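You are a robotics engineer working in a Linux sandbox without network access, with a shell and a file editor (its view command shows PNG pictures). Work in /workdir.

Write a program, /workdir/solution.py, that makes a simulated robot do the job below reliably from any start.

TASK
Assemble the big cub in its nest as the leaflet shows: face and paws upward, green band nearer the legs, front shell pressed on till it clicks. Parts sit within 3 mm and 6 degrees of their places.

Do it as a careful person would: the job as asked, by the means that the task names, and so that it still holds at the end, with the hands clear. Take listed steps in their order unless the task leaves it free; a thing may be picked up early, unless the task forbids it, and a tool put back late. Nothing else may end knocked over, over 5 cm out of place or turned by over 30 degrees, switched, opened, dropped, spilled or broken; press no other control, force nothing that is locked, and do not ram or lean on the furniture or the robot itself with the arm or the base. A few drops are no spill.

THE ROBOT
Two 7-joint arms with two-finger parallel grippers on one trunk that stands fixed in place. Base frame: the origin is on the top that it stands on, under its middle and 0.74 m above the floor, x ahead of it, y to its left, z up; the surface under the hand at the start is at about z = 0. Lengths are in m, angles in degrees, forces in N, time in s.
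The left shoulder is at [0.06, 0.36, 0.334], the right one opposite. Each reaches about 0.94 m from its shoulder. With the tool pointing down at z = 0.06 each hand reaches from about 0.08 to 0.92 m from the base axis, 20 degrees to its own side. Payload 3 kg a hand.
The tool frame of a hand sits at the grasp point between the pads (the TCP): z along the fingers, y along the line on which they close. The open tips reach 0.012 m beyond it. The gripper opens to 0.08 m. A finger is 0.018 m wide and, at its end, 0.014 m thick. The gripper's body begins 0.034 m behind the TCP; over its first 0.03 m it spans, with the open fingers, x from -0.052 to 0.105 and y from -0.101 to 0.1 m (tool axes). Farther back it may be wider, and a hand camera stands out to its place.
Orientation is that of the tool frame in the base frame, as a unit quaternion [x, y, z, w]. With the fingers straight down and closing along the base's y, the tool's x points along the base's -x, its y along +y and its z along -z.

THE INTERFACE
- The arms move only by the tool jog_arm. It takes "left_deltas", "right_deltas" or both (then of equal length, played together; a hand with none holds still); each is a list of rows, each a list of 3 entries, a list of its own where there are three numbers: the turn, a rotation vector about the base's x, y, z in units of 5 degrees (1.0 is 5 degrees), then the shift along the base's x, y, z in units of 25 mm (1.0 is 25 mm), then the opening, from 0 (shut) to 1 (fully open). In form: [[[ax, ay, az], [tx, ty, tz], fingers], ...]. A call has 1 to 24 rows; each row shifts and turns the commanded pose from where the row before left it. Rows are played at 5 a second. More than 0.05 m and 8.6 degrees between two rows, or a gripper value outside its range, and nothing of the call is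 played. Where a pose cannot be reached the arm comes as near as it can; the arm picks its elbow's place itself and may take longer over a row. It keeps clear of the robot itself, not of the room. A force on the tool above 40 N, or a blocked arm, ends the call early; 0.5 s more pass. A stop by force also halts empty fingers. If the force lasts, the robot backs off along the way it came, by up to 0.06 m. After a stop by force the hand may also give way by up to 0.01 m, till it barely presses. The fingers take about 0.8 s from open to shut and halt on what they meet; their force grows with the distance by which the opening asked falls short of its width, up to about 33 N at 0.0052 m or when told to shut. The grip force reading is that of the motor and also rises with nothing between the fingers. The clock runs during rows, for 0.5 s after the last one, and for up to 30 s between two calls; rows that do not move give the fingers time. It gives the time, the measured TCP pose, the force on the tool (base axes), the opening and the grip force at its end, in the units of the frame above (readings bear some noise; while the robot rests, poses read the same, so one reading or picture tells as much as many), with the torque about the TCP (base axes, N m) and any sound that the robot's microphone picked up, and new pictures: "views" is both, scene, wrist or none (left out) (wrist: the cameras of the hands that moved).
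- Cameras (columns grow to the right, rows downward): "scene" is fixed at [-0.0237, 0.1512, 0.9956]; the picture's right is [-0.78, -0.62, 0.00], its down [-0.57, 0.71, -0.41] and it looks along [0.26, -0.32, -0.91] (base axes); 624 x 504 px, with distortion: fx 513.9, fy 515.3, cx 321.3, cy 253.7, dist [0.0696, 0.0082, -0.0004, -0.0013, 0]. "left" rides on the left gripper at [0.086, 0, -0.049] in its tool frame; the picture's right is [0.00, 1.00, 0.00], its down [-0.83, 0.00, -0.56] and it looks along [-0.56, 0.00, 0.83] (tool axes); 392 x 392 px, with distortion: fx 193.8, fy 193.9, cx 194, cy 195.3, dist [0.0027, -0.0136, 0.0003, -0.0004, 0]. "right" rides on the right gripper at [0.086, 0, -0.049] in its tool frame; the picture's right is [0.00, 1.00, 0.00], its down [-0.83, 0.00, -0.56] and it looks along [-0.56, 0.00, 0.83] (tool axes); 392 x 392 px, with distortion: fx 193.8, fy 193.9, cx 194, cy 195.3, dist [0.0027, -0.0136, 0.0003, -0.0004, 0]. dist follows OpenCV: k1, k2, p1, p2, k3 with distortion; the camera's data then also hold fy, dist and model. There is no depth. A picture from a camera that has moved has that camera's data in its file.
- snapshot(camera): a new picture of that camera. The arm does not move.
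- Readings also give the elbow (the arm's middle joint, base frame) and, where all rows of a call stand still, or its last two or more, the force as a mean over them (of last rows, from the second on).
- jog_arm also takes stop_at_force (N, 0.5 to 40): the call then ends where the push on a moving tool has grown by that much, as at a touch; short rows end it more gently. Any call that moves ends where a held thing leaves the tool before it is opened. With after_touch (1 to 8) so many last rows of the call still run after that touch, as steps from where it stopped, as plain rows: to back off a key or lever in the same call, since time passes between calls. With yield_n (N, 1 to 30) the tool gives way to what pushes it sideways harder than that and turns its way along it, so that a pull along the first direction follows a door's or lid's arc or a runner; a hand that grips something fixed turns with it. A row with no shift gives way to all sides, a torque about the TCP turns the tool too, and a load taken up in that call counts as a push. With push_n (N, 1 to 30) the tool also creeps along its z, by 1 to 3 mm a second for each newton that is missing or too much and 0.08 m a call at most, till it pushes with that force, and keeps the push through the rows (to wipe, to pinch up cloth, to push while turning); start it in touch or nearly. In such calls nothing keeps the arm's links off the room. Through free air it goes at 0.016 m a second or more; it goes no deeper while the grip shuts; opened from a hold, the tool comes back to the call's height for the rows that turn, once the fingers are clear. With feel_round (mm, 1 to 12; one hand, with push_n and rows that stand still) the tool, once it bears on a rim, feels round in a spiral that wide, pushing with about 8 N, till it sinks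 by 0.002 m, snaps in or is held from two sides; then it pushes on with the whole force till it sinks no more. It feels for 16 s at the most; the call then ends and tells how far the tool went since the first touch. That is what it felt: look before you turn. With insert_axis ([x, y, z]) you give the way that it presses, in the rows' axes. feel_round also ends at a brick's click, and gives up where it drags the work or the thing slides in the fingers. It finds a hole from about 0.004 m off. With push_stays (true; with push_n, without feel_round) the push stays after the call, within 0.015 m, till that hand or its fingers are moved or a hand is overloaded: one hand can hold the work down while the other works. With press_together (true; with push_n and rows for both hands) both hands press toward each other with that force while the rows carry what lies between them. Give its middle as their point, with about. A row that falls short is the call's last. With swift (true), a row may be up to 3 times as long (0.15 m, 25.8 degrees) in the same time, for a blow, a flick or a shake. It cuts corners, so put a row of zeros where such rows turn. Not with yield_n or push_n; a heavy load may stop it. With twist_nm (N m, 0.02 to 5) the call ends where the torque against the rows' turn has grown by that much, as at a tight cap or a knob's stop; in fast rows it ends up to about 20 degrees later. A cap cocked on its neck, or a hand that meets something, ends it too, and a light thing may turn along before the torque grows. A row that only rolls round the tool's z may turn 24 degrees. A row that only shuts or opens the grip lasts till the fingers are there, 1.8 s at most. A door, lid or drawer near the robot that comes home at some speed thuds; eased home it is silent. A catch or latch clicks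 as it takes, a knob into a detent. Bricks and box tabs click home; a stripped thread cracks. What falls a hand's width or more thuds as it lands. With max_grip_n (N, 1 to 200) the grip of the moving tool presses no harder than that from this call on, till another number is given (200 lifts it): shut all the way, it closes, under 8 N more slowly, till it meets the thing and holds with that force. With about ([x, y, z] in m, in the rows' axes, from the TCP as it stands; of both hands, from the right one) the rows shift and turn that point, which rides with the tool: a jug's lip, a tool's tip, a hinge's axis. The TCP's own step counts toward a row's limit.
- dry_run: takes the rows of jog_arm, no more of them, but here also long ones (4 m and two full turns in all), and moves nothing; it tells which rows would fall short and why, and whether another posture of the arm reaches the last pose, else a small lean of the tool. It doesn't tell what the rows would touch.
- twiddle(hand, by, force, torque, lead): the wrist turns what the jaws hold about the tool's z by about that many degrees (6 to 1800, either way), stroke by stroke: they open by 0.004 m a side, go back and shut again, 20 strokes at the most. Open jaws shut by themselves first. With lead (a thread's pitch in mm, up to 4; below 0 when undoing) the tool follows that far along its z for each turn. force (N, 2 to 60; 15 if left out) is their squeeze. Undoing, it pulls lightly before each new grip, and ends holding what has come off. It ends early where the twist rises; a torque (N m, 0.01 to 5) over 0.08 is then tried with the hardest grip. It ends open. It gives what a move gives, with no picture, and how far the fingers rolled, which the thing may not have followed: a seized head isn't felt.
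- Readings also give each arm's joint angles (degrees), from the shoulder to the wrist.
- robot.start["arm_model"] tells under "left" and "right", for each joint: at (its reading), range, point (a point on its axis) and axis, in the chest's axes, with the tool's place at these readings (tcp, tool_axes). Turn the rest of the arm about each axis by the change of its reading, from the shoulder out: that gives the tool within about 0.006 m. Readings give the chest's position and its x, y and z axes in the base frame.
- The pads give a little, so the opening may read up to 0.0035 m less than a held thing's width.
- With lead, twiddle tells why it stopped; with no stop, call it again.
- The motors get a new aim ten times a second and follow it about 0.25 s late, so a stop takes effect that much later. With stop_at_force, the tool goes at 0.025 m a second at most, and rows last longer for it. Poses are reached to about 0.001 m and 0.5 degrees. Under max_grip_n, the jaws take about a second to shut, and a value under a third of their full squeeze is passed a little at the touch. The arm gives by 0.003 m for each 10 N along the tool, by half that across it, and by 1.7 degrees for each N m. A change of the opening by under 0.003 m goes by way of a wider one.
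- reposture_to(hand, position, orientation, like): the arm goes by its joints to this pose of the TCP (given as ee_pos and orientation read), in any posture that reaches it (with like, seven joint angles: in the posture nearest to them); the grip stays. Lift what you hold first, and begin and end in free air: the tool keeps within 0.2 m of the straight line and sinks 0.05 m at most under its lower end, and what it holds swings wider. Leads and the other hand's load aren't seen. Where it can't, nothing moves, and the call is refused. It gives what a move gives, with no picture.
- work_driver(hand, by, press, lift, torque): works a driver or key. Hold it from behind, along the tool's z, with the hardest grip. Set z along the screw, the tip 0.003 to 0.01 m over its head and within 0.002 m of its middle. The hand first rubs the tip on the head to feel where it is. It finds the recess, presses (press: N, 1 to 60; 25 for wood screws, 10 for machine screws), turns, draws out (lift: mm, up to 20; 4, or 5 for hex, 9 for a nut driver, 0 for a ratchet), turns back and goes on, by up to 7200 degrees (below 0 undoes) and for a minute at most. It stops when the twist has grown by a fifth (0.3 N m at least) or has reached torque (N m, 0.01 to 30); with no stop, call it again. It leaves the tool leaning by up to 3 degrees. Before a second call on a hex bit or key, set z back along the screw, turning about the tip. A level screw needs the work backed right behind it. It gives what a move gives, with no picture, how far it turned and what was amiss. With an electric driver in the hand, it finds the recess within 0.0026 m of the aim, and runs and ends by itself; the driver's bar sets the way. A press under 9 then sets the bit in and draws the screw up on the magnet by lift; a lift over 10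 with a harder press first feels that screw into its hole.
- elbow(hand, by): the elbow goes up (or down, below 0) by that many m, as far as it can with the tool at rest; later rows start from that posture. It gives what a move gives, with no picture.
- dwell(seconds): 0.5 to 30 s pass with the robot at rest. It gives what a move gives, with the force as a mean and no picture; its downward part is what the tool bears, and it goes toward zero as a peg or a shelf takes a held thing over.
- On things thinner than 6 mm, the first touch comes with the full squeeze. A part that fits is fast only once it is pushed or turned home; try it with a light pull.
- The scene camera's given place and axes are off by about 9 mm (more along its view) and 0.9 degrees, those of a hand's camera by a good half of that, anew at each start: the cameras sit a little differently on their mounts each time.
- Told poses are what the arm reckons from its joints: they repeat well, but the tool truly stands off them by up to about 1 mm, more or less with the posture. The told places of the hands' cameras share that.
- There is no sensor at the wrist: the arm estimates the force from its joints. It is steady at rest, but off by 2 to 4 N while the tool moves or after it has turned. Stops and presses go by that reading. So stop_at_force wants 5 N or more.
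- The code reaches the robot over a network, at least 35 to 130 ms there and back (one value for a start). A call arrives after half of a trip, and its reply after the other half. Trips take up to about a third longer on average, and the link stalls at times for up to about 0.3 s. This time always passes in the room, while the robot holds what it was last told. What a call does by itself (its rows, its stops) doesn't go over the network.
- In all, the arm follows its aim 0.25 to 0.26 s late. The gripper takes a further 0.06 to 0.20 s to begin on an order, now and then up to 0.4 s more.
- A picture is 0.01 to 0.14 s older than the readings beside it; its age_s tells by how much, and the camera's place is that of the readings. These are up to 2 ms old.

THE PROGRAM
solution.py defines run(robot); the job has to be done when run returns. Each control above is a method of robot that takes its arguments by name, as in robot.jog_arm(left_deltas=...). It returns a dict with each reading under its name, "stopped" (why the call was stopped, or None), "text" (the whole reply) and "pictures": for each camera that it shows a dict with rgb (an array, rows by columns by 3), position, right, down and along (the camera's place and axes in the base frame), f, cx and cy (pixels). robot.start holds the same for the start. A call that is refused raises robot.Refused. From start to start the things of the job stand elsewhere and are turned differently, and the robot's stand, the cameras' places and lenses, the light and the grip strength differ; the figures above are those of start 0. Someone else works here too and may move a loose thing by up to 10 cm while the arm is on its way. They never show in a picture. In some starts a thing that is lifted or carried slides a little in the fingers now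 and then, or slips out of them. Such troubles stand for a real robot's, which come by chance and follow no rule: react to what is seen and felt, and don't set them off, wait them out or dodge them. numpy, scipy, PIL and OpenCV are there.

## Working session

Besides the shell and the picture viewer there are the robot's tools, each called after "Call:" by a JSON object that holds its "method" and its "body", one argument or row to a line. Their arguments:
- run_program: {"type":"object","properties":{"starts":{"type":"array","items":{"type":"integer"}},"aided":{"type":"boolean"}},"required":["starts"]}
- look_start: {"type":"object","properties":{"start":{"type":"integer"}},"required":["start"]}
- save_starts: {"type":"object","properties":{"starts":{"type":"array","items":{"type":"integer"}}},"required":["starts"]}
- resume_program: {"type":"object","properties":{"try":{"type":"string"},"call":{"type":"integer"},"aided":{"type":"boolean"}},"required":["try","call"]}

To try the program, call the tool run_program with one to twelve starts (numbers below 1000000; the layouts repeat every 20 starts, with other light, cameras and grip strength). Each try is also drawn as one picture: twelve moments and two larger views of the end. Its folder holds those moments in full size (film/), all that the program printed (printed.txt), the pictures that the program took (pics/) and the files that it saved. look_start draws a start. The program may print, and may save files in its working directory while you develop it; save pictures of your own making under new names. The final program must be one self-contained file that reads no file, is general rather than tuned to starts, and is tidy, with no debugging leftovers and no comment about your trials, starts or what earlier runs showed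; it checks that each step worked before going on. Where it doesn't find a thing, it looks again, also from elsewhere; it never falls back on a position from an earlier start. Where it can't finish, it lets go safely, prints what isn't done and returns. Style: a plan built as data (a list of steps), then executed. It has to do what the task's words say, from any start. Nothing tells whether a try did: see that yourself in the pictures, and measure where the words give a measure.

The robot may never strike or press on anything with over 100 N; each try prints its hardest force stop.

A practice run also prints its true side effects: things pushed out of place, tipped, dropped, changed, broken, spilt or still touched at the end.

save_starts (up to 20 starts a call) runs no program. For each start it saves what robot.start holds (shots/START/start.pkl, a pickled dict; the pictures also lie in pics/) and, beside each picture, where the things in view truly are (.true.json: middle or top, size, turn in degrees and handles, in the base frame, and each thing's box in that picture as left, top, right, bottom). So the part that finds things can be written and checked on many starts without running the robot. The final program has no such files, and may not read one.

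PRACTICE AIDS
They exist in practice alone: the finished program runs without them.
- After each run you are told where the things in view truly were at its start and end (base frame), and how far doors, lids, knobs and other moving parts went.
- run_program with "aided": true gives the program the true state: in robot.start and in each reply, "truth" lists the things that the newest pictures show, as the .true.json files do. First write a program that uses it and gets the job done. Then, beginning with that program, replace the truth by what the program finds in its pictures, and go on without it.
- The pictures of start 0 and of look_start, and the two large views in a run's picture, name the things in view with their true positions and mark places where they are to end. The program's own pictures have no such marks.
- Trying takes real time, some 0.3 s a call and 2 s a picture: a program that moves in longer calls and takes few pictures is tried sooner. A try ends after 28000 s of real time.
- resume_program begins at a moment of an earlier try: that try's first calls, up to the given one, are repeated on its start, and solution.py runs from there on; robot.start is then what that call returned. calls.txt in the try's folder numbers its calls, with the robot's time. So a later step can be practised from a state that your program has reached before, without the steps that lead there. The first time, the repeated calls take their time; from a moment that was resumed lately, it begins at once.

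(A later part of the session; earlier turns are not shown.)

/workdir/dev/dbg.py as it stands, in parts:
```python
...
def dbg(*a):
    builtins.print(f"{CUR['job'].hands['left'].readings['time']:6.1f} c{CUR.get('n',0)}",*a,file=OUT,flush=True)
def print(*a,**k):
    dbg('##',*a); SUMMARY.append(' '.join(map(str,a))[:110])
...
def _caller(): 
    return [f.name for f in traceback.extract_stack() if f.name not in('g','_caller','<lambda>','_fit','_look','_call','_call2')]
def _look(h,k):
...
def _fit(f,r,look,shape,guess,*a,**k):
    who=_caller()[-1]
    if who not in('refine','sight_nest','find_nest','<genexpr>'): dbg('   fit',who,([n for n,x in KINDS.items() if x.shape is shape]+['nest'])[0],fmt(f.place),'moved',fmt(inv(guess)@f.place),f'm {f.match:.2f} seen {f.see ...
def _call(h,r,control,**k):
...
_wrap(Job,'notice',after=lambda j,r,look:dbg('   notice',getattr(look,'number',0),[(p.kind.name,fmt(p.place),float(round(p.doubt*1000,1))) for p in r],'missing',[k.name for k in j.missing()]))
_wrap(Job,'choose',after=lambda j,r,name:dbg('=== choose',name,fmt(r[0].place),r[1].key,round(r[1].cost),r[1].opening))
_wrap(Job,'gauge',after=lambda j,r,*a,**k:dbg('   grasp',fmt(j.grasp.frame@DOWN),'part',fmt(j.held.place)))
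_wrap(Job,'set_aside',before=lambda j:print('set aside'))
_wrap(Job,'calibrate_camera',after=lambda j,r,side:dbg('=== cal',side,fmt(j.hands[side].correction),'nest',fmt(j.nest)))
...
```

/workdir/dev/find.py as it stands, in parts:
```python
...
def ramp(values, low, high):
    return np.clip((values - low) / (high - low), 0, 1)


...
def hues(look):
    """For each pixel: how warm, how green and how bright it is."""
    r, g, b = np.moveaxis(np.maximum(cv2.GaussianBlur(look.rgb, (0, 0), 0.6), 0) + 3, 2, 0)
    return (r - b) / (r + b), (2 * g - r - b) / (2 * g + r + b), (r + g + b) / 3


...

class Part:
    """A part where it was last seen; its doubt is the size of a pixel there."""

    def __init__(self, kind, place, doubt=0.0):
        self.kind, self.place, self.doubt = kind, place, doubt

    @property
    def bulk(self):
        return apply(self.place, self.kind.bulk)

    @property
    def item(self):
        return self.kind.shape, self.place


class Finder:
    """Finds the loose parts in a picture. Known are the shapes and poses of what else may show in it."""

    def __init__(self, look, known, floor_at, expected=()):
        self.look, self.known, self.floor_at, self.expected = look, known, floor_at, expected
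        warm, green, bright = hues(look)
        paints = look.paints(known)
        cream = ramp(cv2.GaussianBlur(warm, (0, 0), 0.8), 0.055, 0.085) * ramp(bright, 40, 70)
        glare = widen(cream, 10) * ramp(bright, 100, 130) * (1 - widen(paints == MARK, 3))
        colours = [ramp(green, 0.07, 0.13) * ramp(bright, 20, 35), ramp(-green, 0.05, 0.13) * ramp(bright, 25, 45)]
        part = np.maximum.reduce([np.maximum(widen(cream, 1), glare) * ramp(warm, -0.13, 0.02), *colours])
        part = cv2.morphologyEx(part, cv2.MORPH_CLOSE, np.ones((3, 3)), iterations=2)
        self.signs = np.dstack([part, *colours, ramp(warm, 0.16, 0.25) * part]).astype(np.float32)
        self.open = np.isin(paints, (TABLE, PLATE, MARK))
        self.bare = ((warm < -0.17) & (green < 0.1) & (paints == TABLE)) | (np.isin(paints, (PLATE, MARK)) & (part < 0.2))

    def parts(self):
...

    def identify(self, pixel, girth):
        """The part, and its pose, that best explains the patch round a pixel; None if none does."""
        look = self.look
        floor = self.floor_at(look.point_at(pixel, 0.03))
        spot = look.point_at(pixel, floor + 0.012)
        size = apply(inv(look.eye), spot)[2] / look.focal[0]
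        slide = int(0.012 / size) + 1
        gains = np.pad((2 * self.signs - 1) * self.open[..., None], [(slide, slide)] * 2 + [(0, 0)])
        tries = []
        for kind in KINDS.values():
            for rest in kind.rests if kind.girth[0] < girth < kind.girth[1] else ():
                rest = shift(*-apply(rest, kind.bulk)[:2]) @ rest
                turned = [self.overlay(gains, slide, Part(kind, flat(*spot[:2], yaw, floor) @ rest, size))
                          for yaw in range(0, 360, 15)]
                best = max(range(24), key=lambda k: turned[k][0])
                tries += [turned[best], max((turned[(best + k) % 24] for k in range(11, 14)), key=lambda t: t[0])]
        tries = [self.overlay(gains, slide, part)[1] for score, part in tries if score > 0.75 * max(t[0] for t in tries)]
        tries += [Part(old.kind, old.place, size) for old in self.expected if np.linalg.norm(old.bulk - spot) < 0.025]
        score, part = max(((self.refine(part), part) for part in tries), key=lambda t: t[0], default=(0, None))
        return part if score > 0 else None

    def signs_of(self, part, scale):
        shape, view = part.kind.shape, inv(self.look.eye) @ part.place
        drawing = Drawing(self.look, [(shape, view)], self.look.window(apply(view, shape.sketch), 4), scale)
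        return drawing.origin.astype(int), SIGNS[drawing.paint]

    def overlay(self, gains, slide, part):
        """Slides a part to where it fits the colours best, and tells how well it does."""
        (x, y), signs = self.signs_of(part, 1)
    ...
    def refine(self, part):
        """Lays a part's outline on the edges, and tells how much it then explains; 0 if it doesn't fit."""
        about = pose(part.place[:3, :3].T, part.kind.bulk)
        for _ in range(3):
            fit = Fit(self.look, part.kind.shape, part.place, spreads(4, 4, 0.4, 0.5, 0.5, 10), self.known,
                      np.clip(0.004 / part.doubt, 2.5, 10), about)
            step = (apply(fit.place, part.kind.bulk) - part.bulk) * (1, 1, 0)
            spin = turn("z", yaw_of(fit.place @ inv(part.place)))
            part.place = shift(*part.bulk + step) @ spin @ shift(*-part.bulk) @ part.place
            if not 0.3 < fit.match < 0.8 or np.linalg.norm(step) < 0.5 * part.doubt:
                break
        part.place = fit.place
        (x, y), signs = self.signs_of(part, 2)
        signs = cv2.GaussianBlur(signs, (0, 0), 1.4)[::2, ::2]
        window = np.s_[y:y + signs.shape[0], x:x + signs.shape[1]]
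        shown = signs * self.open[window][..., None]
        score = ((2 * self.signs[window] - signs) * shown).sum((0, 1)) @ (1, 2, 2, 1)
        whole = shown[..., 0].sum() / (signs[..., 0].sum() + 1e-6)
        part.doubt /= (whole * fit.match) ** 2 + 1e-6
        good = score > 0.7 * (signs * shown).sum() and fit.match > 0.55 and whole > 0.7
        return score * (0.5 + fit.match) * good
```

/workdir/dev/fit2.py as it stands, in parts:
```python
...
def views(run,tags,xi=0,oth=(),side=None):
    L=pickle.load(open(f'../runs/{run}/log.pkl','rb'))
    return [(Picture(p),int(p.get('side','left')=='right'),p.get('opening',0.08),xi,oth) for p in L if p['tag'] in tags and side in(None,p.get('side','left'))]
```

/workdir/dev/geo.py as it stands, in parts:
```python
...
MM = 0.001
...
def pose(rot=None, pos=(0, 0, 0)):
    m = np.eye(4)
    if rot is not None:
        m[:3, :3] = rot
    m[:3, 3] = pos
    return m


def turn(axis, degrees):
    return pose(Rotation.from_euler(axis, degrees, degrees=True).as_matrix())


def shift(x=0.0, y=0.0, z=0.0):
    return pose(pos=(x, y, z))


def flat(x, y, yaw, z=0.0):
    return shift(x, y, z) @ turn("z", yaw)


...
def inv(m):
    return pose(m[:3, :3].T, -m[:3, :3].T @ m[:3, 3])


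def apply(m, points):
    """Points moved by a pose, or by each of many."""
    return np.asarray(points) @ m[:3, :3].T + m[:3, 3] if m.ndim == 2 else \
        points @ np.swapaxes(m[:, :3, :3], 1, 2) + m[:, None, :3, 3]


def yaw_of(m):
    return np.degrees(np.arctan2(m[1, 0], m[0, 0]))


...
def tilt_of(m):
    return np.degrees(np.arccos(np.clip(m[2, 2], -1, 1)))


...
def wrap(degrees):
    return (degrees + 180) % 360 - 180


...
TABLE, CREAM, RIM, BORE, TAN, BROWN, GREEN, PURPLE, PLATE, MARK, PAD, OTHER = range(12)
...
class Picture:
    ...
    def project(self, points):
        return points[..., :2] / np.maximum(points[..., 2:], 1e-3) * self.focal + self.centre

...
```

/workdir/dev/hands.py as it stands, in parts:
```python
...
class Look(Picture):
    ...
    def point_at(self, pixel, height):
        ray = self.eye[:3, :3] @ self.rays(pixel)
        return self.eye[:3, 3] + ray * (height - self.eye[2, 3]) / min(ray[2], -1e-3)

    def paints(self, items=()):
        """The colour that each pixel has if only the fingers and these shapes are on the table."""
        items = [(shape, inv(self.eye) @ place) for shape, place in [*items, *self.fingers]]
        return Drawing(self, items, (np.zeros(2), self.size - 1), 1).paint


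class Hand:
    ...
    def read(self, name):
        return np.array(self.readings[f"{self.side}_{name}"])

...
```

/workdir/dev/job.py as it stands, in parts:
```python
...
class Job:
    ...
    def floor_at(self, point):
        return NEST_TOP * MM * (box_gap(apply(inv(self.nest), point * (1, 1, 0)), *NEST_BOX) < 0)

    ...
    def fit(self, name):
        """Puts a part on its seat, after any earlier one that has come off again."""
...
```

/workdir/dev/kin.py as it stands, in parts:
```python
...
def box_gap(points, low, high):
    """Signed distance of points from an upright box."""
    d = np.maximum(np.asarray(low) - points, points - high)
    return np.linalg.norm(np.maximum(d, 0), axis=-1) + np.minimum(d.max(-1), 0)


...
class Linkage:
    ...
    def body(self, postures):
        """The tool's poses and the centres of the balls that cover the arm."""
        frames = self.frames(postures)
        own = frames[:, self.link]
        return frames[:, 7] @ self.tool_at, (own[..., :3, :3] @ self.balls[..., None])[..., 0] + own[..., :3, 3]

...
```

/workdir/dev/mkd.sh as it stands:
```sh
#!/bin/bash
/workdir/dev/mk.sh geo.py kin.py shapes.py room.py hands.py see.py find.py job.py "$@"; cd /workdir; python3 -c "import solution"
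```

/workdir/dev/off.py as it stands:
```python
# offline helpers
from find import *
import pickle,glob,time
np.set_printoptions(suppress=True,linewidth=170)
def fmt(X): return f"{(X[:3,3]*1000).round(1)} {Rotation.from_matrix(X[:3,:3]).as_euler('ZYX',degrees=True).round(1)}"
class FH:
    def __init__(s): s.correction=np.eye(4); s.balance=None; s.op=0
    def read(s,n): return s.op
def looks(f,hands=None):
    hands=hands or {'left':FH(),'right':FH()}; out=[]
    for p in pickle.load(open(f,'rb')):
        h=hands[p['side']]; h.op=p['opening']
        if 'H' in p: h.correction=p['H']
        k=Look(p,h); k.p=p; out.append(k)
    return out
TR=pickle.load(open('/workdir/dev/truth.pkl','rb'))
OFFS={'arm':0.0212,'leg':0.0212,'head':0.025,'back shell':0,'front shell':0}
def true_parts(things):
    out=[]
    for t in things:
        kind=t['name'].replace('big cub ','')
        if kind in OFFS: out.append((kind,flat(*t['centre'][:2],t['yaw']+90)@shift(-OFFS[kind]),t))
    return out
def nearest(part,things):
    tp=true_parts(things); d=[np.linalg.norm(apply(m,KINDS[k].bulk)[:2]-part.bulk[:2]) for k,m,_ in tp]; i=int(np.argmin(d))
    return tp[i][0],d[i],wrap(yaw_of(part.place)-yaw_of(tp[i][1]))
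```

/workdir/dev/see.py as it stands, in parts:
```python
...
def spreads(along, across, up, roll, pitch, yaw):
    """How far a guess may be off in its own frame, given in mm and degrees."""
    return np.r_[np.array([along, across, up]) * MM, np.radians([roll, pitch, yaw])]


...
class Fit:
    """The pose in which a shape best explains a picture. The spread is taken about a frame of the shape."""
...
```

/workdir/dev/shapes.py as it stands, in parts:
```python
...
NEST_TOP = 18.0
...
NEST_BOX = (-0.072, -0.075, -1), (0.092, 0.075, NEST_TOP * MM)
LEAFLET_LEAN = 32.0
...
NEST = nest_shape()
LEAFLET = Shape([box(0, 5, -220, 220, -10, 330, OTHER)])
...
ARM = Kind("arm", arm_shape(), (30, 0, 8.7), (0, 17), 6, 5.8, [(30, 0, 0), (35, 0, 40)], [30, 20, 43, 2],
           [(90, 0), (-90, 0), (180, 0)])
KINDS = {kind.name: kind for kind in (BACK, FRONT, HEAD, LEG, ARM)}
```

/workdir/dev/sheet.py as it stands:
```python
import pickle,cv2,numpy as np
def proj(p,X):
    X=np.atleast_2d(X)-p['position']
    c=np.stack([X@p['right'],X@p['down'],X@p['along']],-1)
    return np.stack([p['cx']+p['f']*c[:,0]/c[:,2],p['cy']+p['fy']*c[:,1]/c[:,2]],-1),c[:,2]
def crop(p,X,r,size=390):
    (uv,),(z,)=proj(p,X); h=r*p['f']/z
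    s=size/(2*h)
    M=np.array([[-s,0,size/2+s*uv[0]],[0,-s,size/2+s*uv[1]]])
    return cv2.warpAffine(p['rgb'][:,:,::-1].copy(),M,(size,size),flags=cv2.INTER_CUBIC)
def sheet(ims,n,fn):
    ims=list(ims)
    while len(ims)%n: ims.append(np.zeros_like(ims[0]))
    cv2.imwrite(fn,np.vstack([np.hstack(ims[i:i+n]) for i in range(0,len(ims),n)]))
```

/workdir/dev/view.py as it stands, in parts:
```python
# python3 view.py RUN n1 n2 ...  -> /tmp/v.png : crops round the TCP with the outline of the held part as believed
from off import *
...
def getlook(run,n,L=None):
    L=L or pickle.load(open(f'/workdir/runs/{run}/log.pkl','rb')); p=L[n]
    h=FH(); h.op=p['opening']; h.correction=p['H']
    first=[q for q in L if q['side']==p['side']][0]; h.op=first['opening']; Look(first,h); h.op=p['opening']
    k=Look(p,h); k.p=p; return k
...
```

```bash
cd /workdir/dev; python3 - <<'E'
s=open('find.py').read()
a=s.index("    def identify("); b=s.index("    def signs_of(")
s=s[:a]+'''    def identify(self, pixel, girth):
        """The part, and its pose, that best explains the patch round a pixel; None if none does."""
        look = self.look
        floor = self.floor_at(look.point_at(pixel, 0.03))
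        spot = look.point_at(pixel, floor + 0.012)
        size = apply(inv(look.eye), spot)[2] / look.focal[0]
        slide = int(0.012 / size) + 1
        gains = np.pad((2 * self.signs - 1) * self.open[..., None], [(slide, slide)] * 2 + [(0, 0)])
        kinds = [kind for kind in KINDS.values() if kind.girth[0] < girth < kind.girth[1]]
        found = [self.refine(Part(old.kind, old.place, size)) for old in self.expected
                 if np.linalg.norm(old.bulk - spot) < 0.025]
        for rests in (slice(0, 1), slice(1, None)):
            tries = []
            for kind in kinds:
                for rest in kind.rests[rests]:
                    rest = shift(*-apply(rest, kind.bulk)[:2]) @ rest
                    turned = [self.overlay(gains, slide, Part(kind, flat(*spot[:2], yaw, floor) @ rest, size))
                              for yaw in range(0, 360, 15)]
                    best = max(range(24), key=lambda k: turned[k][0])
                    tries += [turned[best], max((turned[(best + k) % 24] for k in range(11, 14)), key=lambda t: t[0])]
            found += [self.refine(self.overlay(gains, slide, part)[1]) for score, part in tries
                      if score > 0.75 * max(t[0] for t in tries)]
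            score, match, part = max(found, key=lambda t: t[0], default=(0, 0, None))
            if score > 0 and match > SURE and tilt_of(part.place) < 10:
                break
        return part if score > 0 else None

'''+s[b:]
s=s.replace('''        """Lays a part's outline on the edges, and tells how much it then explains; 0 if it doesn't fit."""''','''        """Lays a part's outline on the edges. Gives how much it explains (0 if it doesn't fit), its match and itself."""''')
s=s.replace("        return score * (0.5 + fit.match) * good","        return score * (0.5 + fit.match) * good * (1 if tilt_of(part.place) < 10 else 0.92), fit.match, part")
s=s.replace("class Part:","SURE = 9\n\n\nclass Part:")
open('find.py','w').write(s)
E
cat > t12.py <<'E'
# finder statistics: upright against fallen
from view import *
import find
def fixtures(p): return [(NEST,p['nest']),(LEAFLET,p['leaflet']@turn('y',LEAFLET_LEAN))]+[(KINDS[n.split()[-1] if n.split()[-1] in KINDS else n].shape,m) for n,m in p['fitted'].items()]
R=[]; orf=Finder.refine; oi=Finder.identify
def ref(s,part):
    size=part.doubt; r=orf(s,part); R.append((*r,size)); return r
def ident(s,px,g):
    R.clear(); r=oi(s,px,g)
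    if R:
        sp=s.look.point_at(px,0.012); T=[t for t in s.look.p['truth'] if t['name'].replace('big cub ','') in KINDS]
        t=min(T,key=lambda t:np.linalg.norm(np.subtract(t['centre'],sp))) if T else None
        if t and np.linalg.norm(np.subtract(t['centre'],sp))>0.04: t=None
        u=max([x for x in R if tilt_of(x[2].place)<10],key=lambda x:x[:2],default=None); f=max([x for x in R if tilt_of(x[2].place)>=10],key=lambda x:x[:2],default=None)
        d=lambda x:f"{x[2].kind.name[:4]} y{yaw_of(x[2].place):.0f} r{Rotation.from_matrix(x[2].place[:3,:3]).as_euler('ZYX',degrees=True)[2]:.0f} {x[0]:.0f} m{x[1]:.2f}" if x else '-'
        ok=(r is None and t is None) or (r is not None and t is not None and r.kind.name in t['name'] and abs(tilt_of(r.place)-t['tilt'])<25)
        print('ok ' if ok else 'BAD',s.tag,f'{R[0][3]*1000:.1f}',t and (t['name'][-5:],wrap(t['yaw']+90),t['tilt']),'|',d(u),'|',d(f),f"| {f[0]/u[0]:.2f}" if u and f and u[0] else '',flush=True)
    return r
Finder.refine=ref; Finder.identify=ident
for run in sys.argv[1:]:
    run,*sel=run.split(':')
    L=pickle.load(open(f'../runs/{run}/log.pkl','rb')); n_far=0
    for n,p in enumerate(L):
        if sel and str(n) not in sel[0].split(','): continue
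        if not sel and not(p['tag'] in('fetch/hover','recover/release','set_aside/release') or 'search' in p['tag'] and (n_far:=n_far+1)<5): continue
        k=getlook(run,n,L)
        f=Finder(k,fixtures(p),lambda pt:NEST_TOP*MM*(box_gap(apply(inv(p['nest']),pt*(1,1,0)),*NEST_BOX)<0)); f.tag=f'{run[1:3]}s{run[9:]}:{n}'
        f.parts()
E
export OMP_NUM_THREADS=1 OPENBLAS_NUM_THREADS=1; time (python3 t12.py 017_start0 017_start1 018_start5 > /tmp/a.txt 2>&1 &  python3 t12.py 018_start7 017_start5 017_start3 > /tmp/b.txt 2>&1; wait); cat /tmp/a.txt /tmp/b.txt > /tmp/c.txt; wc -l /tmp/c.txt; grep -E "BAD|, 99\)|Error" /tmp/c.txt | cut -c1-130; echo; grep ^ok /tmp/c.txt | grep -v ", 99)" | awk '$NF>0.85 && $NF<3' | cut -c1-130 | head -40
```

```text
115 /tmp/c.txt
BAD 17s0:18 0.7 (' head', -153.0, 0) | fron y-26 r0 0 m0.50 | head y-179 r-150 0 m0.53 
BAD 17s0:18 0.7 (' head', -153.0, 0) | arm y45 r0 0 m0.27 | arm y38 r90 0 m0.36 
ok  17s0:21 0.9 ('b leg', -49.0, 99) | leg y93 r0 0 m0.42 | leg y96 r-98 1480 m0.85 
BAD 17s0:22 0.9 ('b leg', -49.0, 99) | leg y98 r-0 596 m0.57 | leg y100 r-98 520 m0.57 | 0.87
ok  17s0:30 0.7 ('b leg', -49.0, 99) | arm y-61 r-0 0 m0.28 | leg y95 r-98 2084 m0.70 
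ok  17s0:32 1.2 ('b leg', -49.0, 99) | arm y92 r0 0 m0.50 | leg y94 r-98 768 m0.91 
ok  17s0:33 1.2 ('b leg', -49.0, 99) | arm y92 r-0 0 m0.47 | leg y94 r-98 741 m0.91 
ok  17s0:34 1.2 ('b leg', -49.0, 99) | leg y95 r-0 587 m0.57 | leg y96 r-98 695 m0.77 | 1.18
ok  17s0:35 0.6 ('b leg', -49.0, 99) | leg y97 r-0 0 m0.51 | leg y95 r-98 2044 m0.64 
BAD 17s0:37 1.0 ('b arm', -97.0, 3) | leg y-99 r0 1104 m0.66 | arm y-97 r-180 1185 m0.86 | 1.07
ok  17s0:37 1.2 ('b leg', -51.0, 99) | leg y93 r-0 0 m0.52 | leg y92 r-98 752 m0.89 
ok  17s0:40 0.7 ('b leg', -51.0, 99) | arm y90 r-0 0 m0.40 | leg y93 r-98 2136 m0.71 
ok  17s0:45 0.7 ('b leg', -52.0, 99) | arm y89 r-0 0 m0.43 | leg y92 r-98 2271 m0.83 
ok  17s0:50 0.6 ('b leg', -52.0, 99) | leg y92 r-0 0 m0.39 | leg y92 r-98 2071 m0.69 
ok  17s0:55 0.5 ('b leg', -52.0, 99) | arm y88 r-0 0 m0.30 | leg y92 r-98 1815 m0.56 
ok  18s5:21 0.9 ('b leg', 63.0, 99) | arm y-84 r-0 0 m0.43 | leg y-81 r98 1293 m0.75 
BAD 18s5:21 1.1 ('b leg', -39.0, 0) | arm y-43 r-0 0 m0.69 | arm y-40 r-90 0 m0.59 
ok  18s5:22 1.2 ('b leg', 63.0, 99) | leg y-83 r0 0 m0.49 | leg y-80 r98 766 m0.85 
ok  18s5:23 1.2 ('b leg', 63.0, 99) | leg y-83 r0 0 m0.51 | leg y-81 r98 734 m0.87 
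ok  18s5:24 1.2 ('b leg', 63.0, 99) | leg y-83 r0 610 m0.60 | leg y-83 r98 759 m0.84 | 1.24
BAD 18s5:24 1.1 ('b leg', -39.0, 0) | leg y-38 r-0 0 m0.76 | arm y-33 r-90 470 m0.60 
ok  18s5:28 0.7 ('b leg', 63.0, 99) | leg y-85 r0 0 m0.35 | leg y-81 r98 1819 m0.82 
BAD 18s5:29 0.6 ('b leg', 63.0, 99) | leg y-84 r0 0 m0.38 | leg y-81 r98 0 m0.53 
ok  18s5:31 1.2 ('b leg', 65.0, 99) | arm y-76 r0 0 m0.45 | leg y-78 r98 768 m0.87 
ok  18s5:34 0.4 ('b leg', 65.0, 99) | leg y-91 r-0 0 m0.27 | leg y-79 r97 4922 m0.63 
ok  18s5:42 0.6 ('b leg', 65.0, 99) | arm y88 r-0 0 m0.32 | leg y-79 r98 2394 m0.77 
ok  18s5:94 0.7 ('b leg', 66.0, 99) | leg y-77 r-0 0 m0.37 | leg y-77 r98 1978 m0.70 
BAD 18s7:10 0.4 ('shell', -8.0, 0) | head y-65 r-0 3196 m0.89 | head y-79 r-150 2935 m0.89 | 0.92
ok  18s7:22 0.8 ('b leg', 22.0, 99) | leg y-122 r0 0 m0.53 | leg y-122 r98 1981 m0.78 
ok  18s7:23 1.2 ('b leg', 22.0, 99) | leg y-124 r0 0 m0.45 | leg y-119 r98 715 m0.77 
ok  18s7:24 1.2 ('b leg', 22.0, 99) | leg y-123 r0 0 m0.48 | leg y-120 r98 775 m0.86 
ok  18s7:25 1.2 ('b leg', 22.0, 99) | leg y-122 r0 0 m0.53 | leg y-121 r98 868 m0.91 
BAD 17s3:50 0.9 ('shell', -5.0, 0) | arm y-141 r-0 0 m0.52 | arm y118 r-90 530 m0.74 

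ok  17s0:32 1.0 ('b arm', -97.0, 3) | arm y-98 r-0 1309 m0.87 | arm y-97 r-180 1191 m0.86 | 0.91
ok  17s0:32 1.3 ('b arm', -16.0, 3) | arm y-14 r-0 866 m0.88 | arm y-16 r-180 797 m0.88 | 0.92
ok  17s0:33 1.3 ('b arm', -16.0, 3) | arm y-14 r-0 862 m0.92 | arm y-16 r-180 789 m0.91 | 0.91
ok  17s0:33 1.0 ('b arm', -97.0, 3) | arm y-98 r-0 1328 m0.93 | arm y-97 r180 1197 m0.93 | 0.90
ok  17s0:34 1.5 ('b arm', -97.0, 3) | arm y-98 r-0 566 m0.88 | arm y-97 r-180 528 m0.88 | 0.93
ok  17s0:34 1.1 ('b arm', -16.0, 3) | arm y-15 r0 385 m0.78 | arm y-16 r-180 360 m0.80 | 0.93
ok  17s0:37 1.3 ('b arm', -16.0, 3) | arm y-14 r-0 849 m0.89 | arm y-16 r180 772 m0.87 | 0.91
ok  17s1:18 0.3 ('b arm', 66.0, 3) | arm y66 r-1 7815 m0.95 | arm y66 r180 6763 m0.96 | 0.87
ok  17s1:26 0.9 ('b arm', 129.0, 3) | arm y129 r-0 789 m0.88 | arm y129 r180 732 m0.89 | 0.93
ok  17s1:34 0.6 ('b arm', 66.0, 3) | arm y66 r-0 2196 m0.93 | arm y66 r180 1986 m0.93 | 0.90
ok  17s1:42 0.6 ('b arm', 129.0, 3) | arm y129 r-0 2142 m0.92 | arm y129 r180 1961 m0.92 | 0.92
ok  18s5:22 1.1 ('b arm', 128.0, 3) | arm y128 r-0 966 m0.90 | arm y128 r180 883 m0.89 | 0.91
ok  18s5:23 1.1 ('b arm', 128.0, 3) | arm y128 r-0 919 m0.87 | arm y127 r180 859 m0.89 | 0.93
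ok  18s5:23 1.0 ('b arm', 105.0, 3) | arm y106 r-0 479 m0.82 | arm y104 r180 453 m0.85 | 0.94
ok  18s5:24 1.5 ('b arm', 105.0, 3) | arm y106 r-0 545 m0.91 | arm y104 r180 506 m0.91 | 0.93
ok  18s5:31 1.0 ('b arm', 105.0, 3) | arm y105 r0 765 m0.87 | arm y104 r-180 711 m0.89 | 0.93
ok  18s5:31 1.1 ('b arm', 128.0, 3) | arm y128 r-0 910 m0.89 | arm y128 r180 837 m0.89 | 0.92
ok  18s7:18 2.2 ('b leg', -140.0, 0) | leg y-141 r0 267 m0.71 | leg y-140 r-98 233 m0.67 | 0.88
ok  18s7:18 1.9 ('b arm', -163.0, 3) | arm y-163 r-0 296 m0.70 | arm y-162 r-90 285 m0.71 | 0.96
ok  18s7:18 1.9 ('b arm', 146.0, 3) | arm y146 r0 277 m0.87 | arm y146 r-90 254 m0.82 | 0.92
ok  18s7:22 1.3 ('b arm', 146.0, 3) | arm y147 r-0 334 m0.79 | arm y146 r180 320 m0.81 | 0.96
ok  18s7:23 1.1 ('b arm', -163.0, 3) | arm y-163 r-0 1060 m0.86 | arm y-163 r180 962 m0.84 | 0.91
ok  18s7:23 1.1 ('b arm', 146.0, 3) | arm y145 r-0 980 m0.83 | arm y146 r-90 866 m0.79 | 0.88
ok  18s7:24 1.1 ('b arm', -163.0, 3) | arm y-162 r-0 1083 m0.88 | arm y-163 r180 986 m0.86 | 0.91
ok  18s7:24 1.0 ('b arm', 146.0, 3) | arm y146 r-0 1011 m0.85 | arm y146 r180 917 m0.85 | 0.91
ok  18s7:25 1.4 ('b arm', -163.0, 3) | arm y-163 r-0 497 m0.80 | arm y-163 r180 469 m0.81 | 0.94
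ok  18s7:25 1.4 ('b arm', 146.0, 3) | arm y146 r-0 477 m0.84 | arm y145 r180 449 m0.84 | 0.94
ok  18s7:27 0.4 ('b arm', -163.0, 3) | arm y-163 r-1 4237 m0.92 | arm y-164 r180 3884 m0.96 | 0.92
ok  18s7:27 0.5 ('b arm', 146.0, 3) | arm y144 r-0 1714 m0.94 | arm y147 r180 1540 m0.91 | 0.90
ok  17s3:34 0.7 ('b arm', -13.0, 3) | arm y-13 r-0 1688 m0.92 | arm y-13 r180 1464 m0.90 | 0.87
ok  17s3:34 0.7 ('b arm', -158.0, 3) | arm y-158 r-0 1903 m0.94 | arm y-158 r180 1740 m0.95 | 0.91
ok  17s3:42 0.7 ('b arm', -13.0, 3) | arm y-13 r-0 1844 m0.93 | arm y-13 r180 1681 m0.94 | 0.91
real	2m54.825s
user	4m8.469s
sys	0m1.540s
```

```bash
cd /workdir/dev; cat > t13.py <<'E'
# crops round found parts: RUN:n ...
from view import *
from sheet import sheet
def fixtures(p): return [(NEST,p['nest']),(LEAFLET,p['leaflet']@turn('y',LEAFLET_LEAN))]+[(KINDS[n.split()[-1] if n.split()[-1] in KINDS else n].shape,m) for n,m in p['fitted'].items()]
ims=[]
for a in sys.argv[1:]:
    run,n,what=a.split(':'); k=getlook(run,int(n)); p=k.p
    f=Finder(k,fixtures(p),lambda pt:NEST_TOP*MM*(box_gap(apply(inv(p['nest']),pt*(1,1,0)),*NEST_BOX)<0))
    for part in f.parts():
        if what in part.kind.name+('F' if tilt_of(part.place)>10 else ''):
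            for d in (False,True): ims.append(overlay(k,[part.item],part.bulk,0.04,size=300,draw=d)); cv2.putText(ims[-1],f'{a[1:3]}{a[9:]} {tilt_of(part.place):.0f}',(3,12),0,0.4,(0,255,255))
sheet(ims,4,'/tmp/v.png')
E
python3 t13.py 018_start5:34:legF 017_start0:50:legF 017_start0:45:legF 018_start5:28:legF 018_start7:27:arm 017_start0:37:arm
```

```text
(no output)
```

View /tmp/v.png

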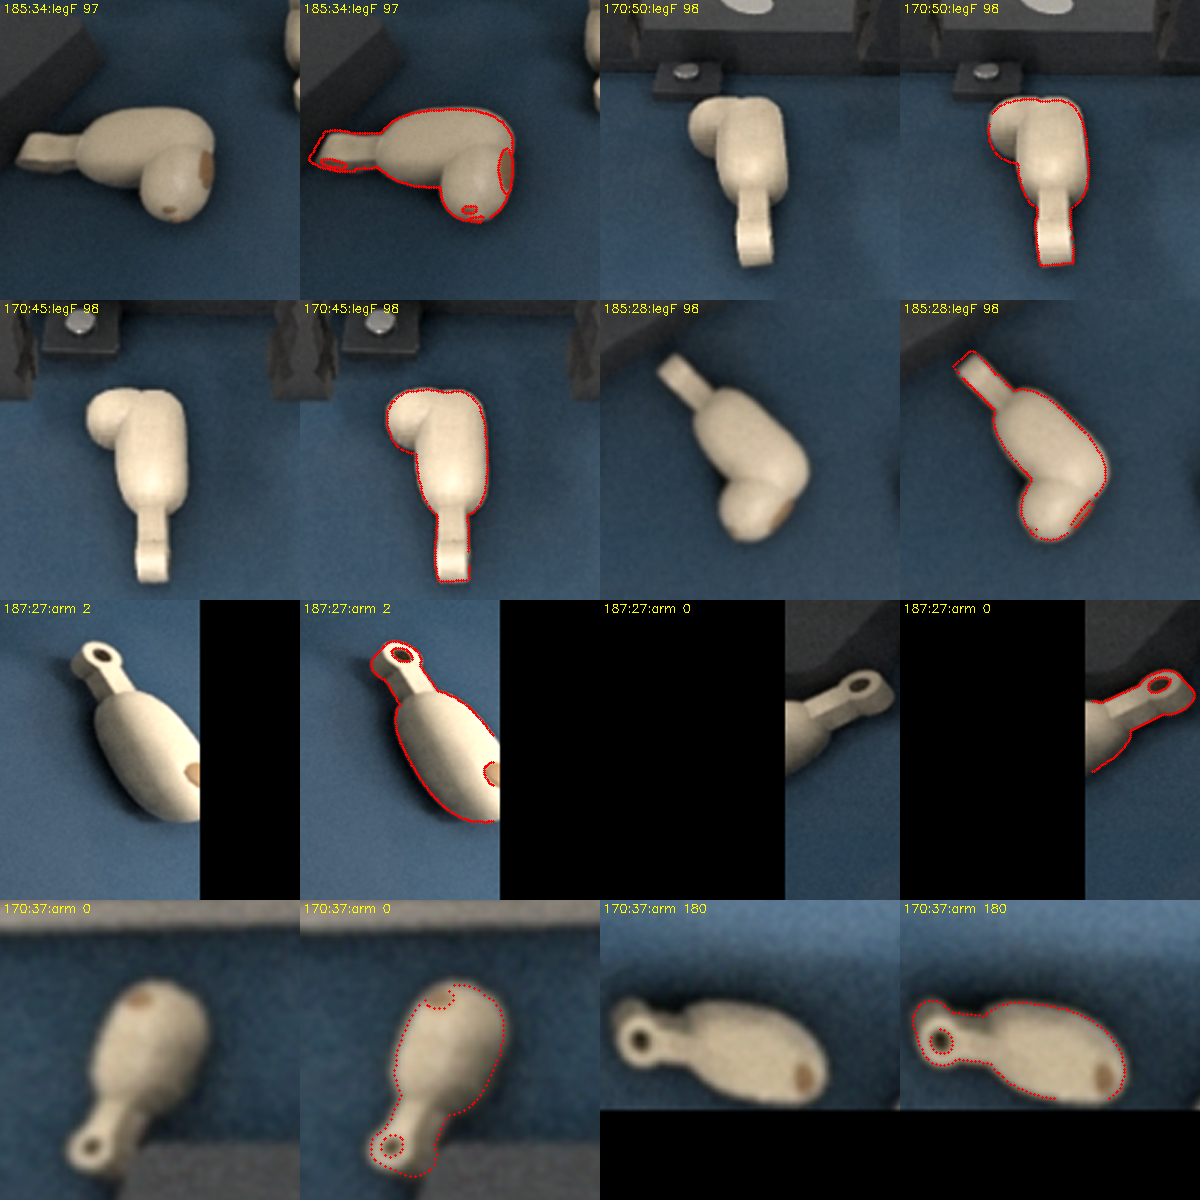

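```bash
cd /workdir/dev; cat > t14.py <<'E'
from view import *
rows=[]
for run in ['017_start0','017_start1','017_start3','018_start5','018_start6','018_start7','018_start8','018_start9','018_start11','016_start10']:
    L=pickle.load(open(f'../runs/{run}/log.pkl','rb'))
    for n,p in enumerate(L):
        if p['nest'] is None or not (p['tag'] in('fetch/hover',) or 'search' in p['tag']) or n>50: continue
        k=getlook(run,n,L); warm=hues(k)[0]
        for name,m in p['loose']:
            if name!='arm': continue
            c=apply(inv(k.eye),apply(m,ARM.bulk)); uv=k.project(c)
            if c[2]<0.03 or uv.min()<30 or uv.max()>360: continue
            f=Fit(k,ARM.shape,m,spreads(3,3,0.4,0.5,0.5,5),(),6)
            if f.match<0.7: continue
            out=[]
            for mm in (f.place,f.place@shift(0.0604)@turn('z',180)):
                pa=k.paints([(ARM.shape,mm)]); tan=pa==TAN; body=(k.paints([(ARM.shape,f.place)])==CREAM)
                if tan.sum()<3: out+=[0,0]; continue
                out+=[tan.sum(),np.percentile(warm[tan],70)-np.median(warm[cv2.erode(body.astype(np.uint8),np.ones((3,3)))>0])]
            rows.append((c[2]/194*1000,*out))
R=np.array(rows)
for lo,hi in((0,0.6),(0.6,0.9),(0.9,1.2),(1.2,1.6),(1.6,3)):
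    r=R[(R[:,0]>lo)&(R[:,0]<=hi)&(R[:,1]>2)]
    if len(r): print(lo,hi,len(r),'n',np.percentile(r[:,1],[0,50]),'paw',np.percentile(r[:,2],[0,10,50,100]).round(3),'none',np.percentile(r[:,4],[0,50,90,100]).round(3))
E
python3 t14.py
```

```text
0 0.6 2 n [ 50.  215.5] paw [0.119 0.124 0.143 0.167] none [-0.007  0.001  0.008  0.01 ]
0.6 0.9 10 n [18. 41.] paw [0.069 0.074 0.118 0.194] none [-0.053  0.004  0.009  0.013]
0.9 1.2 12 n [ 7.  31.5] paw [0.021 0.095 0.115 0.133] none [-0.011 -0.002  0.002  0.009]
1.2 1.6 24 n [10.  13.5] paw [0.043 0.055 0.073 0.109] none [-0.015 -0.002  0.003  0.009]
1.6 3 4 n [10.  11.5] paw [0.059 0.063 0.074 0.102] none [-0.001  0.002  0.004  0.004]
```

```bash
cd /workdir/dev; python3 - <<'E'
s=open('find.py').read()
s=s.replace("SURE = 9\n\n\n","")
a=s.index("        kinds = [kind for kind"); b=s.index("    def signs_of(")
s=s[:a]+'''        ways = []
        for kind in (kind for kind in KINDS.values() if kind.girth[0] < girth < kind.girth[1]):
            scores = [self.overlay(gains, slide, lying(kind, spot, floor, 15 * k, kind.rests[0], size))[0]
                      for k in range(24)]
            best = int(np.argmax(scores))
            ways += [(kind, 15 * k) for k in (best, max(range(best + 11, best + 14), key=lambda k: scores[k % 24]))]
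        found = [self.refine(Part(old.kind, old.place, size)) for old in self.expected
                 if np.linalg.norm(old.bulk - spot) < 0.025]
        score, part = 0, None
        for rests in (slice(0, 1), slice(1, None)):
            tries = [self.overlay(gains, slide, lying(kind, spot, floor, yaw, rest, size))
                     for kind, yaw in ways for rest in kind.rests[rests]]
            found += [self.refine(self.overlay(gains, slide, part)[1]) for score, part in tries
                      if score > 0.75 * max(t[0] for t in tries)]
            score, sure, part = max(found, key=lambda t: t[0], default=(0, False, None))
            if sure:
                break
        if score > 0 and not sure:
            upright = lying(part.kind, part.bulk, floor, yaw_of(part.place), part.kind.rests[0], size)
            part = max((score, sure, part), self.refine(upright), key=lambda t: t[0])[2]
        return part if score > 0 else None

'''+s[b:]
s=s.replace('''class Finder:''','''def lying(kind, spot, floor, yaw, rest, doubt):
    """A part that rests on a floor with its middle over a spot."""
    return Part(kind, flat(*spot[:2], yaw, floor) @ shift(*-apply(rest, kind.bulk)[:2]) @ rest, doubt)


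class Finder:''')
s=s.replace("        warm, green, bright = hues(look)\n        paints = look.paints(known)","        warm, green, bright = hues(look)\n        self.warm, paints = warm, look.paints(known)")
a=s.index("        return score * (0.5 + fit.match) * good")
s=s[:a]+'''        likely = 1 if tilt_of(part.place) < 10 else 0.92
        paw, skin = (shown[..., 3] > 0.5), (shown[..., 0] > 0.95)
        if part.kind is ARM and paw.sum() > 6:
            contrast = np.percentile(self.warm[window][paw], 70) - np.median(self.warm[window][skin | paw])
            likely *= 0.8 + 0.3 * ramp(contrast, 0.015, 0.04)
        return score * (0.5 + fit.match) * good * likely, good and fit.match > 0.8 and likely >= 1, part
'''
s=s.replace("Gives how much it explains (0 if it doesn't fit), its match and itself.","Gives how much it explains (0 if it doesn't fit), if that is sure, and it.")
open('find.py','w').write(s)
s=open('t12.py').read()
s=s.replace("m{x[1]:.2f}","s{int(x[1])}")
open('t12.py','w').write(s)
E
export OMP_NUM_THREADS=1 OPENBLAS_NUM_THREADS=1; time (python3 t12.py 017_start0 017_start1 018_start5 > /tmp/a.txt 2>&1 &  python3 t12.py 018_start7 017_start5 017_start3 018_start8 > /tmp/b.txt 2>&1; wait); cat /tmp/a.txt /tmp/b.txt > /tmp/c.txt; wc -l /tmp/c.txt; grep -E "BAD|Error" /tmp/c.txt | cut -c1-130; python3 view.py 018_start7 10w;
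```

```text
120 /tmp/c.txt
BAD 17s0:18 0.7 (' head', -153.0, 0) | back y-158 r0 0 s0 | back y7 r180 2120 s0 
BAD 17s0:18 0.7 (' head', -153.0, 0) | arm y1 r0 0 s0 | arm y3 r-90 0 s0 
BAD 17s0:22 0.9 ('b leg', -49.0, 99) | leg y98 r-0 598 s0 | leg y100 r-98 520 s0 | 0.87
BAD 18s5:21 1.1 ('b leg', -39.0, 0) | arm y140 r0 0 s0 | arm y142 r90 0 s0 
BAD 18s5:24 1.1 ('b leg', -39.0, 0) | leg y-38 r-0 0 s0 | arm y-33 r-90 470 s0 
BAD 18s5:29 0.6 ('b leg', 63.0, 99) | leg y-84 r0 0 s0 | leg y-81 r98 0 s0 
BAD 18s5:34 0.4 ('b leg', 65.0, 99) | leg y-91 r-0 0 s0 | leg y-82 r98 0 s0 
BAD 18s7:10 0.4 ('shell', -8.0, 0) | head y-65 r-0 3196 s1 | - 
BAD 17s3:50 0.9 ('shell', -5.0, 0) | leg y-179 r-0 0 s0 | leg y-155 r98 0 s0 
real	1m13.649s
user	1m45.585s
sys	0m0.589s
```

```bash
cd /workdir/dev; python3 - <<'E'
s=open('find.py').read()
s=s.replace('''        about = pose(part.place[:3, :3].T, part.kind.bulk)
''','''        about, upright = pose(part.place[:3, :3].T, part.kind.bulk), tilt_of(part.place) < 10
        spread = spreads(4, 4, 0.4, 0.5, 0.5, 10) if upright else spreads(4, 4, 1.5, 5, 5, 10)
''')
s=s.replace('''part.place, spreads(4, 4, 0.4, 0.5, 0.5, 10), self.known,
                      np.clip(0.004 / part.doubt, 2.5, 10), about)''','''part.place, spread, self.known, np.clip(0.004 / part.doubt, 2.5, 10),
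                      about)''')
s=s.replace("and fit.match > 0.55 and whole > 0.7","and fit.match > 0.55 and whole > (0.7 if upright else 0.92)")
s=s.replace("likely = 1 if tilt_of(part.place) < 10 else 0.92","likely = 1 if upright else 0.88")
open('find.py','w').write(s)
s=open('dbg.py').read()
s=s.replace("round(r[1].cost),r[1].opening))","round(r[1].cost),round(r[1].opening,4),'' if r[1].seats else 'ASIDE'))")
s=s.replace("before=lambda j:print('set aside'))","before=lambda j:print('set aside',j.held.kind.name,f'{tilt_of(j.held.place):.0f}'))")
s=s.replace("'<genexpr>'): dbg('   fit'","): dbg('   fit'").replace("'_call2')]","'_call2','<genexpr>','best_fit')]")
open('dbg.py','w').write(s)
E
export OMP_NUM_THREADS=1 OPENBLAS_NUM_THREADS=1; time (python3 t12.py 017_start0 017_start1 018_start5 > /tmp/a.txt 2>&1 &  python3 t12.py 018_start7 017_start5 017_start3 018_start8 > /tmp/b.txt 2>&1; wait); cat /tmp/a.txt /tmp/b.txt > /tmp/c.txt; wc -l /tmp/c.txt; grep -E "BAD|Error" /tmp/c.txt | cut -c1-130; ./mkd.sh dbg.py; grep -n "refine'" dbg.py | cut -c1-120
```

```text
120 /tmp/c.txt
BAD 17s0:18 0.7 (' head', -153.0, 0) | back y-158 r0 0 s0 | head y-165 r-168 2338 s0 
BAD 17s0:22 0.9 ('b leg', -49.0, 99) | leg y98 r-0 598 s0 | arm y102 r180 469 s0 | 0.78
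BAD 18s5:21 1.1 ('b leg', -39.0, 0) | arm y140 r0 0 s0 | arm y151 r87 0 s0 
BAD 18s5:24 1.1 ('b leg', -39.0, 0) | leg y-38 r-0 0 s0 | leg y-37 r100 0 s0 
BAD 18s5:24 1.1 ('b leg', -39.0, 0) | leg y-38 r-0 0 s0 | leg y-37 r100 0 s0 
BAD 18s7:10 0.4 ('shell', -8.0, 0) | head y-65 r-0 3196 s1 | - 
BAD 17s3:50 0.9 ('shell', -5.0, 0) | leg y-179 r-0 0 s0 | leg y-154 r98 0 s0 
31:    if who not in('refine','sight_nest','find_nest',): dbg('   fit',who,([n for n,x in KINDS.items() if x.shape is sh
real	1m21.935s
user	1m56.722s
sys	0m0.635s
```

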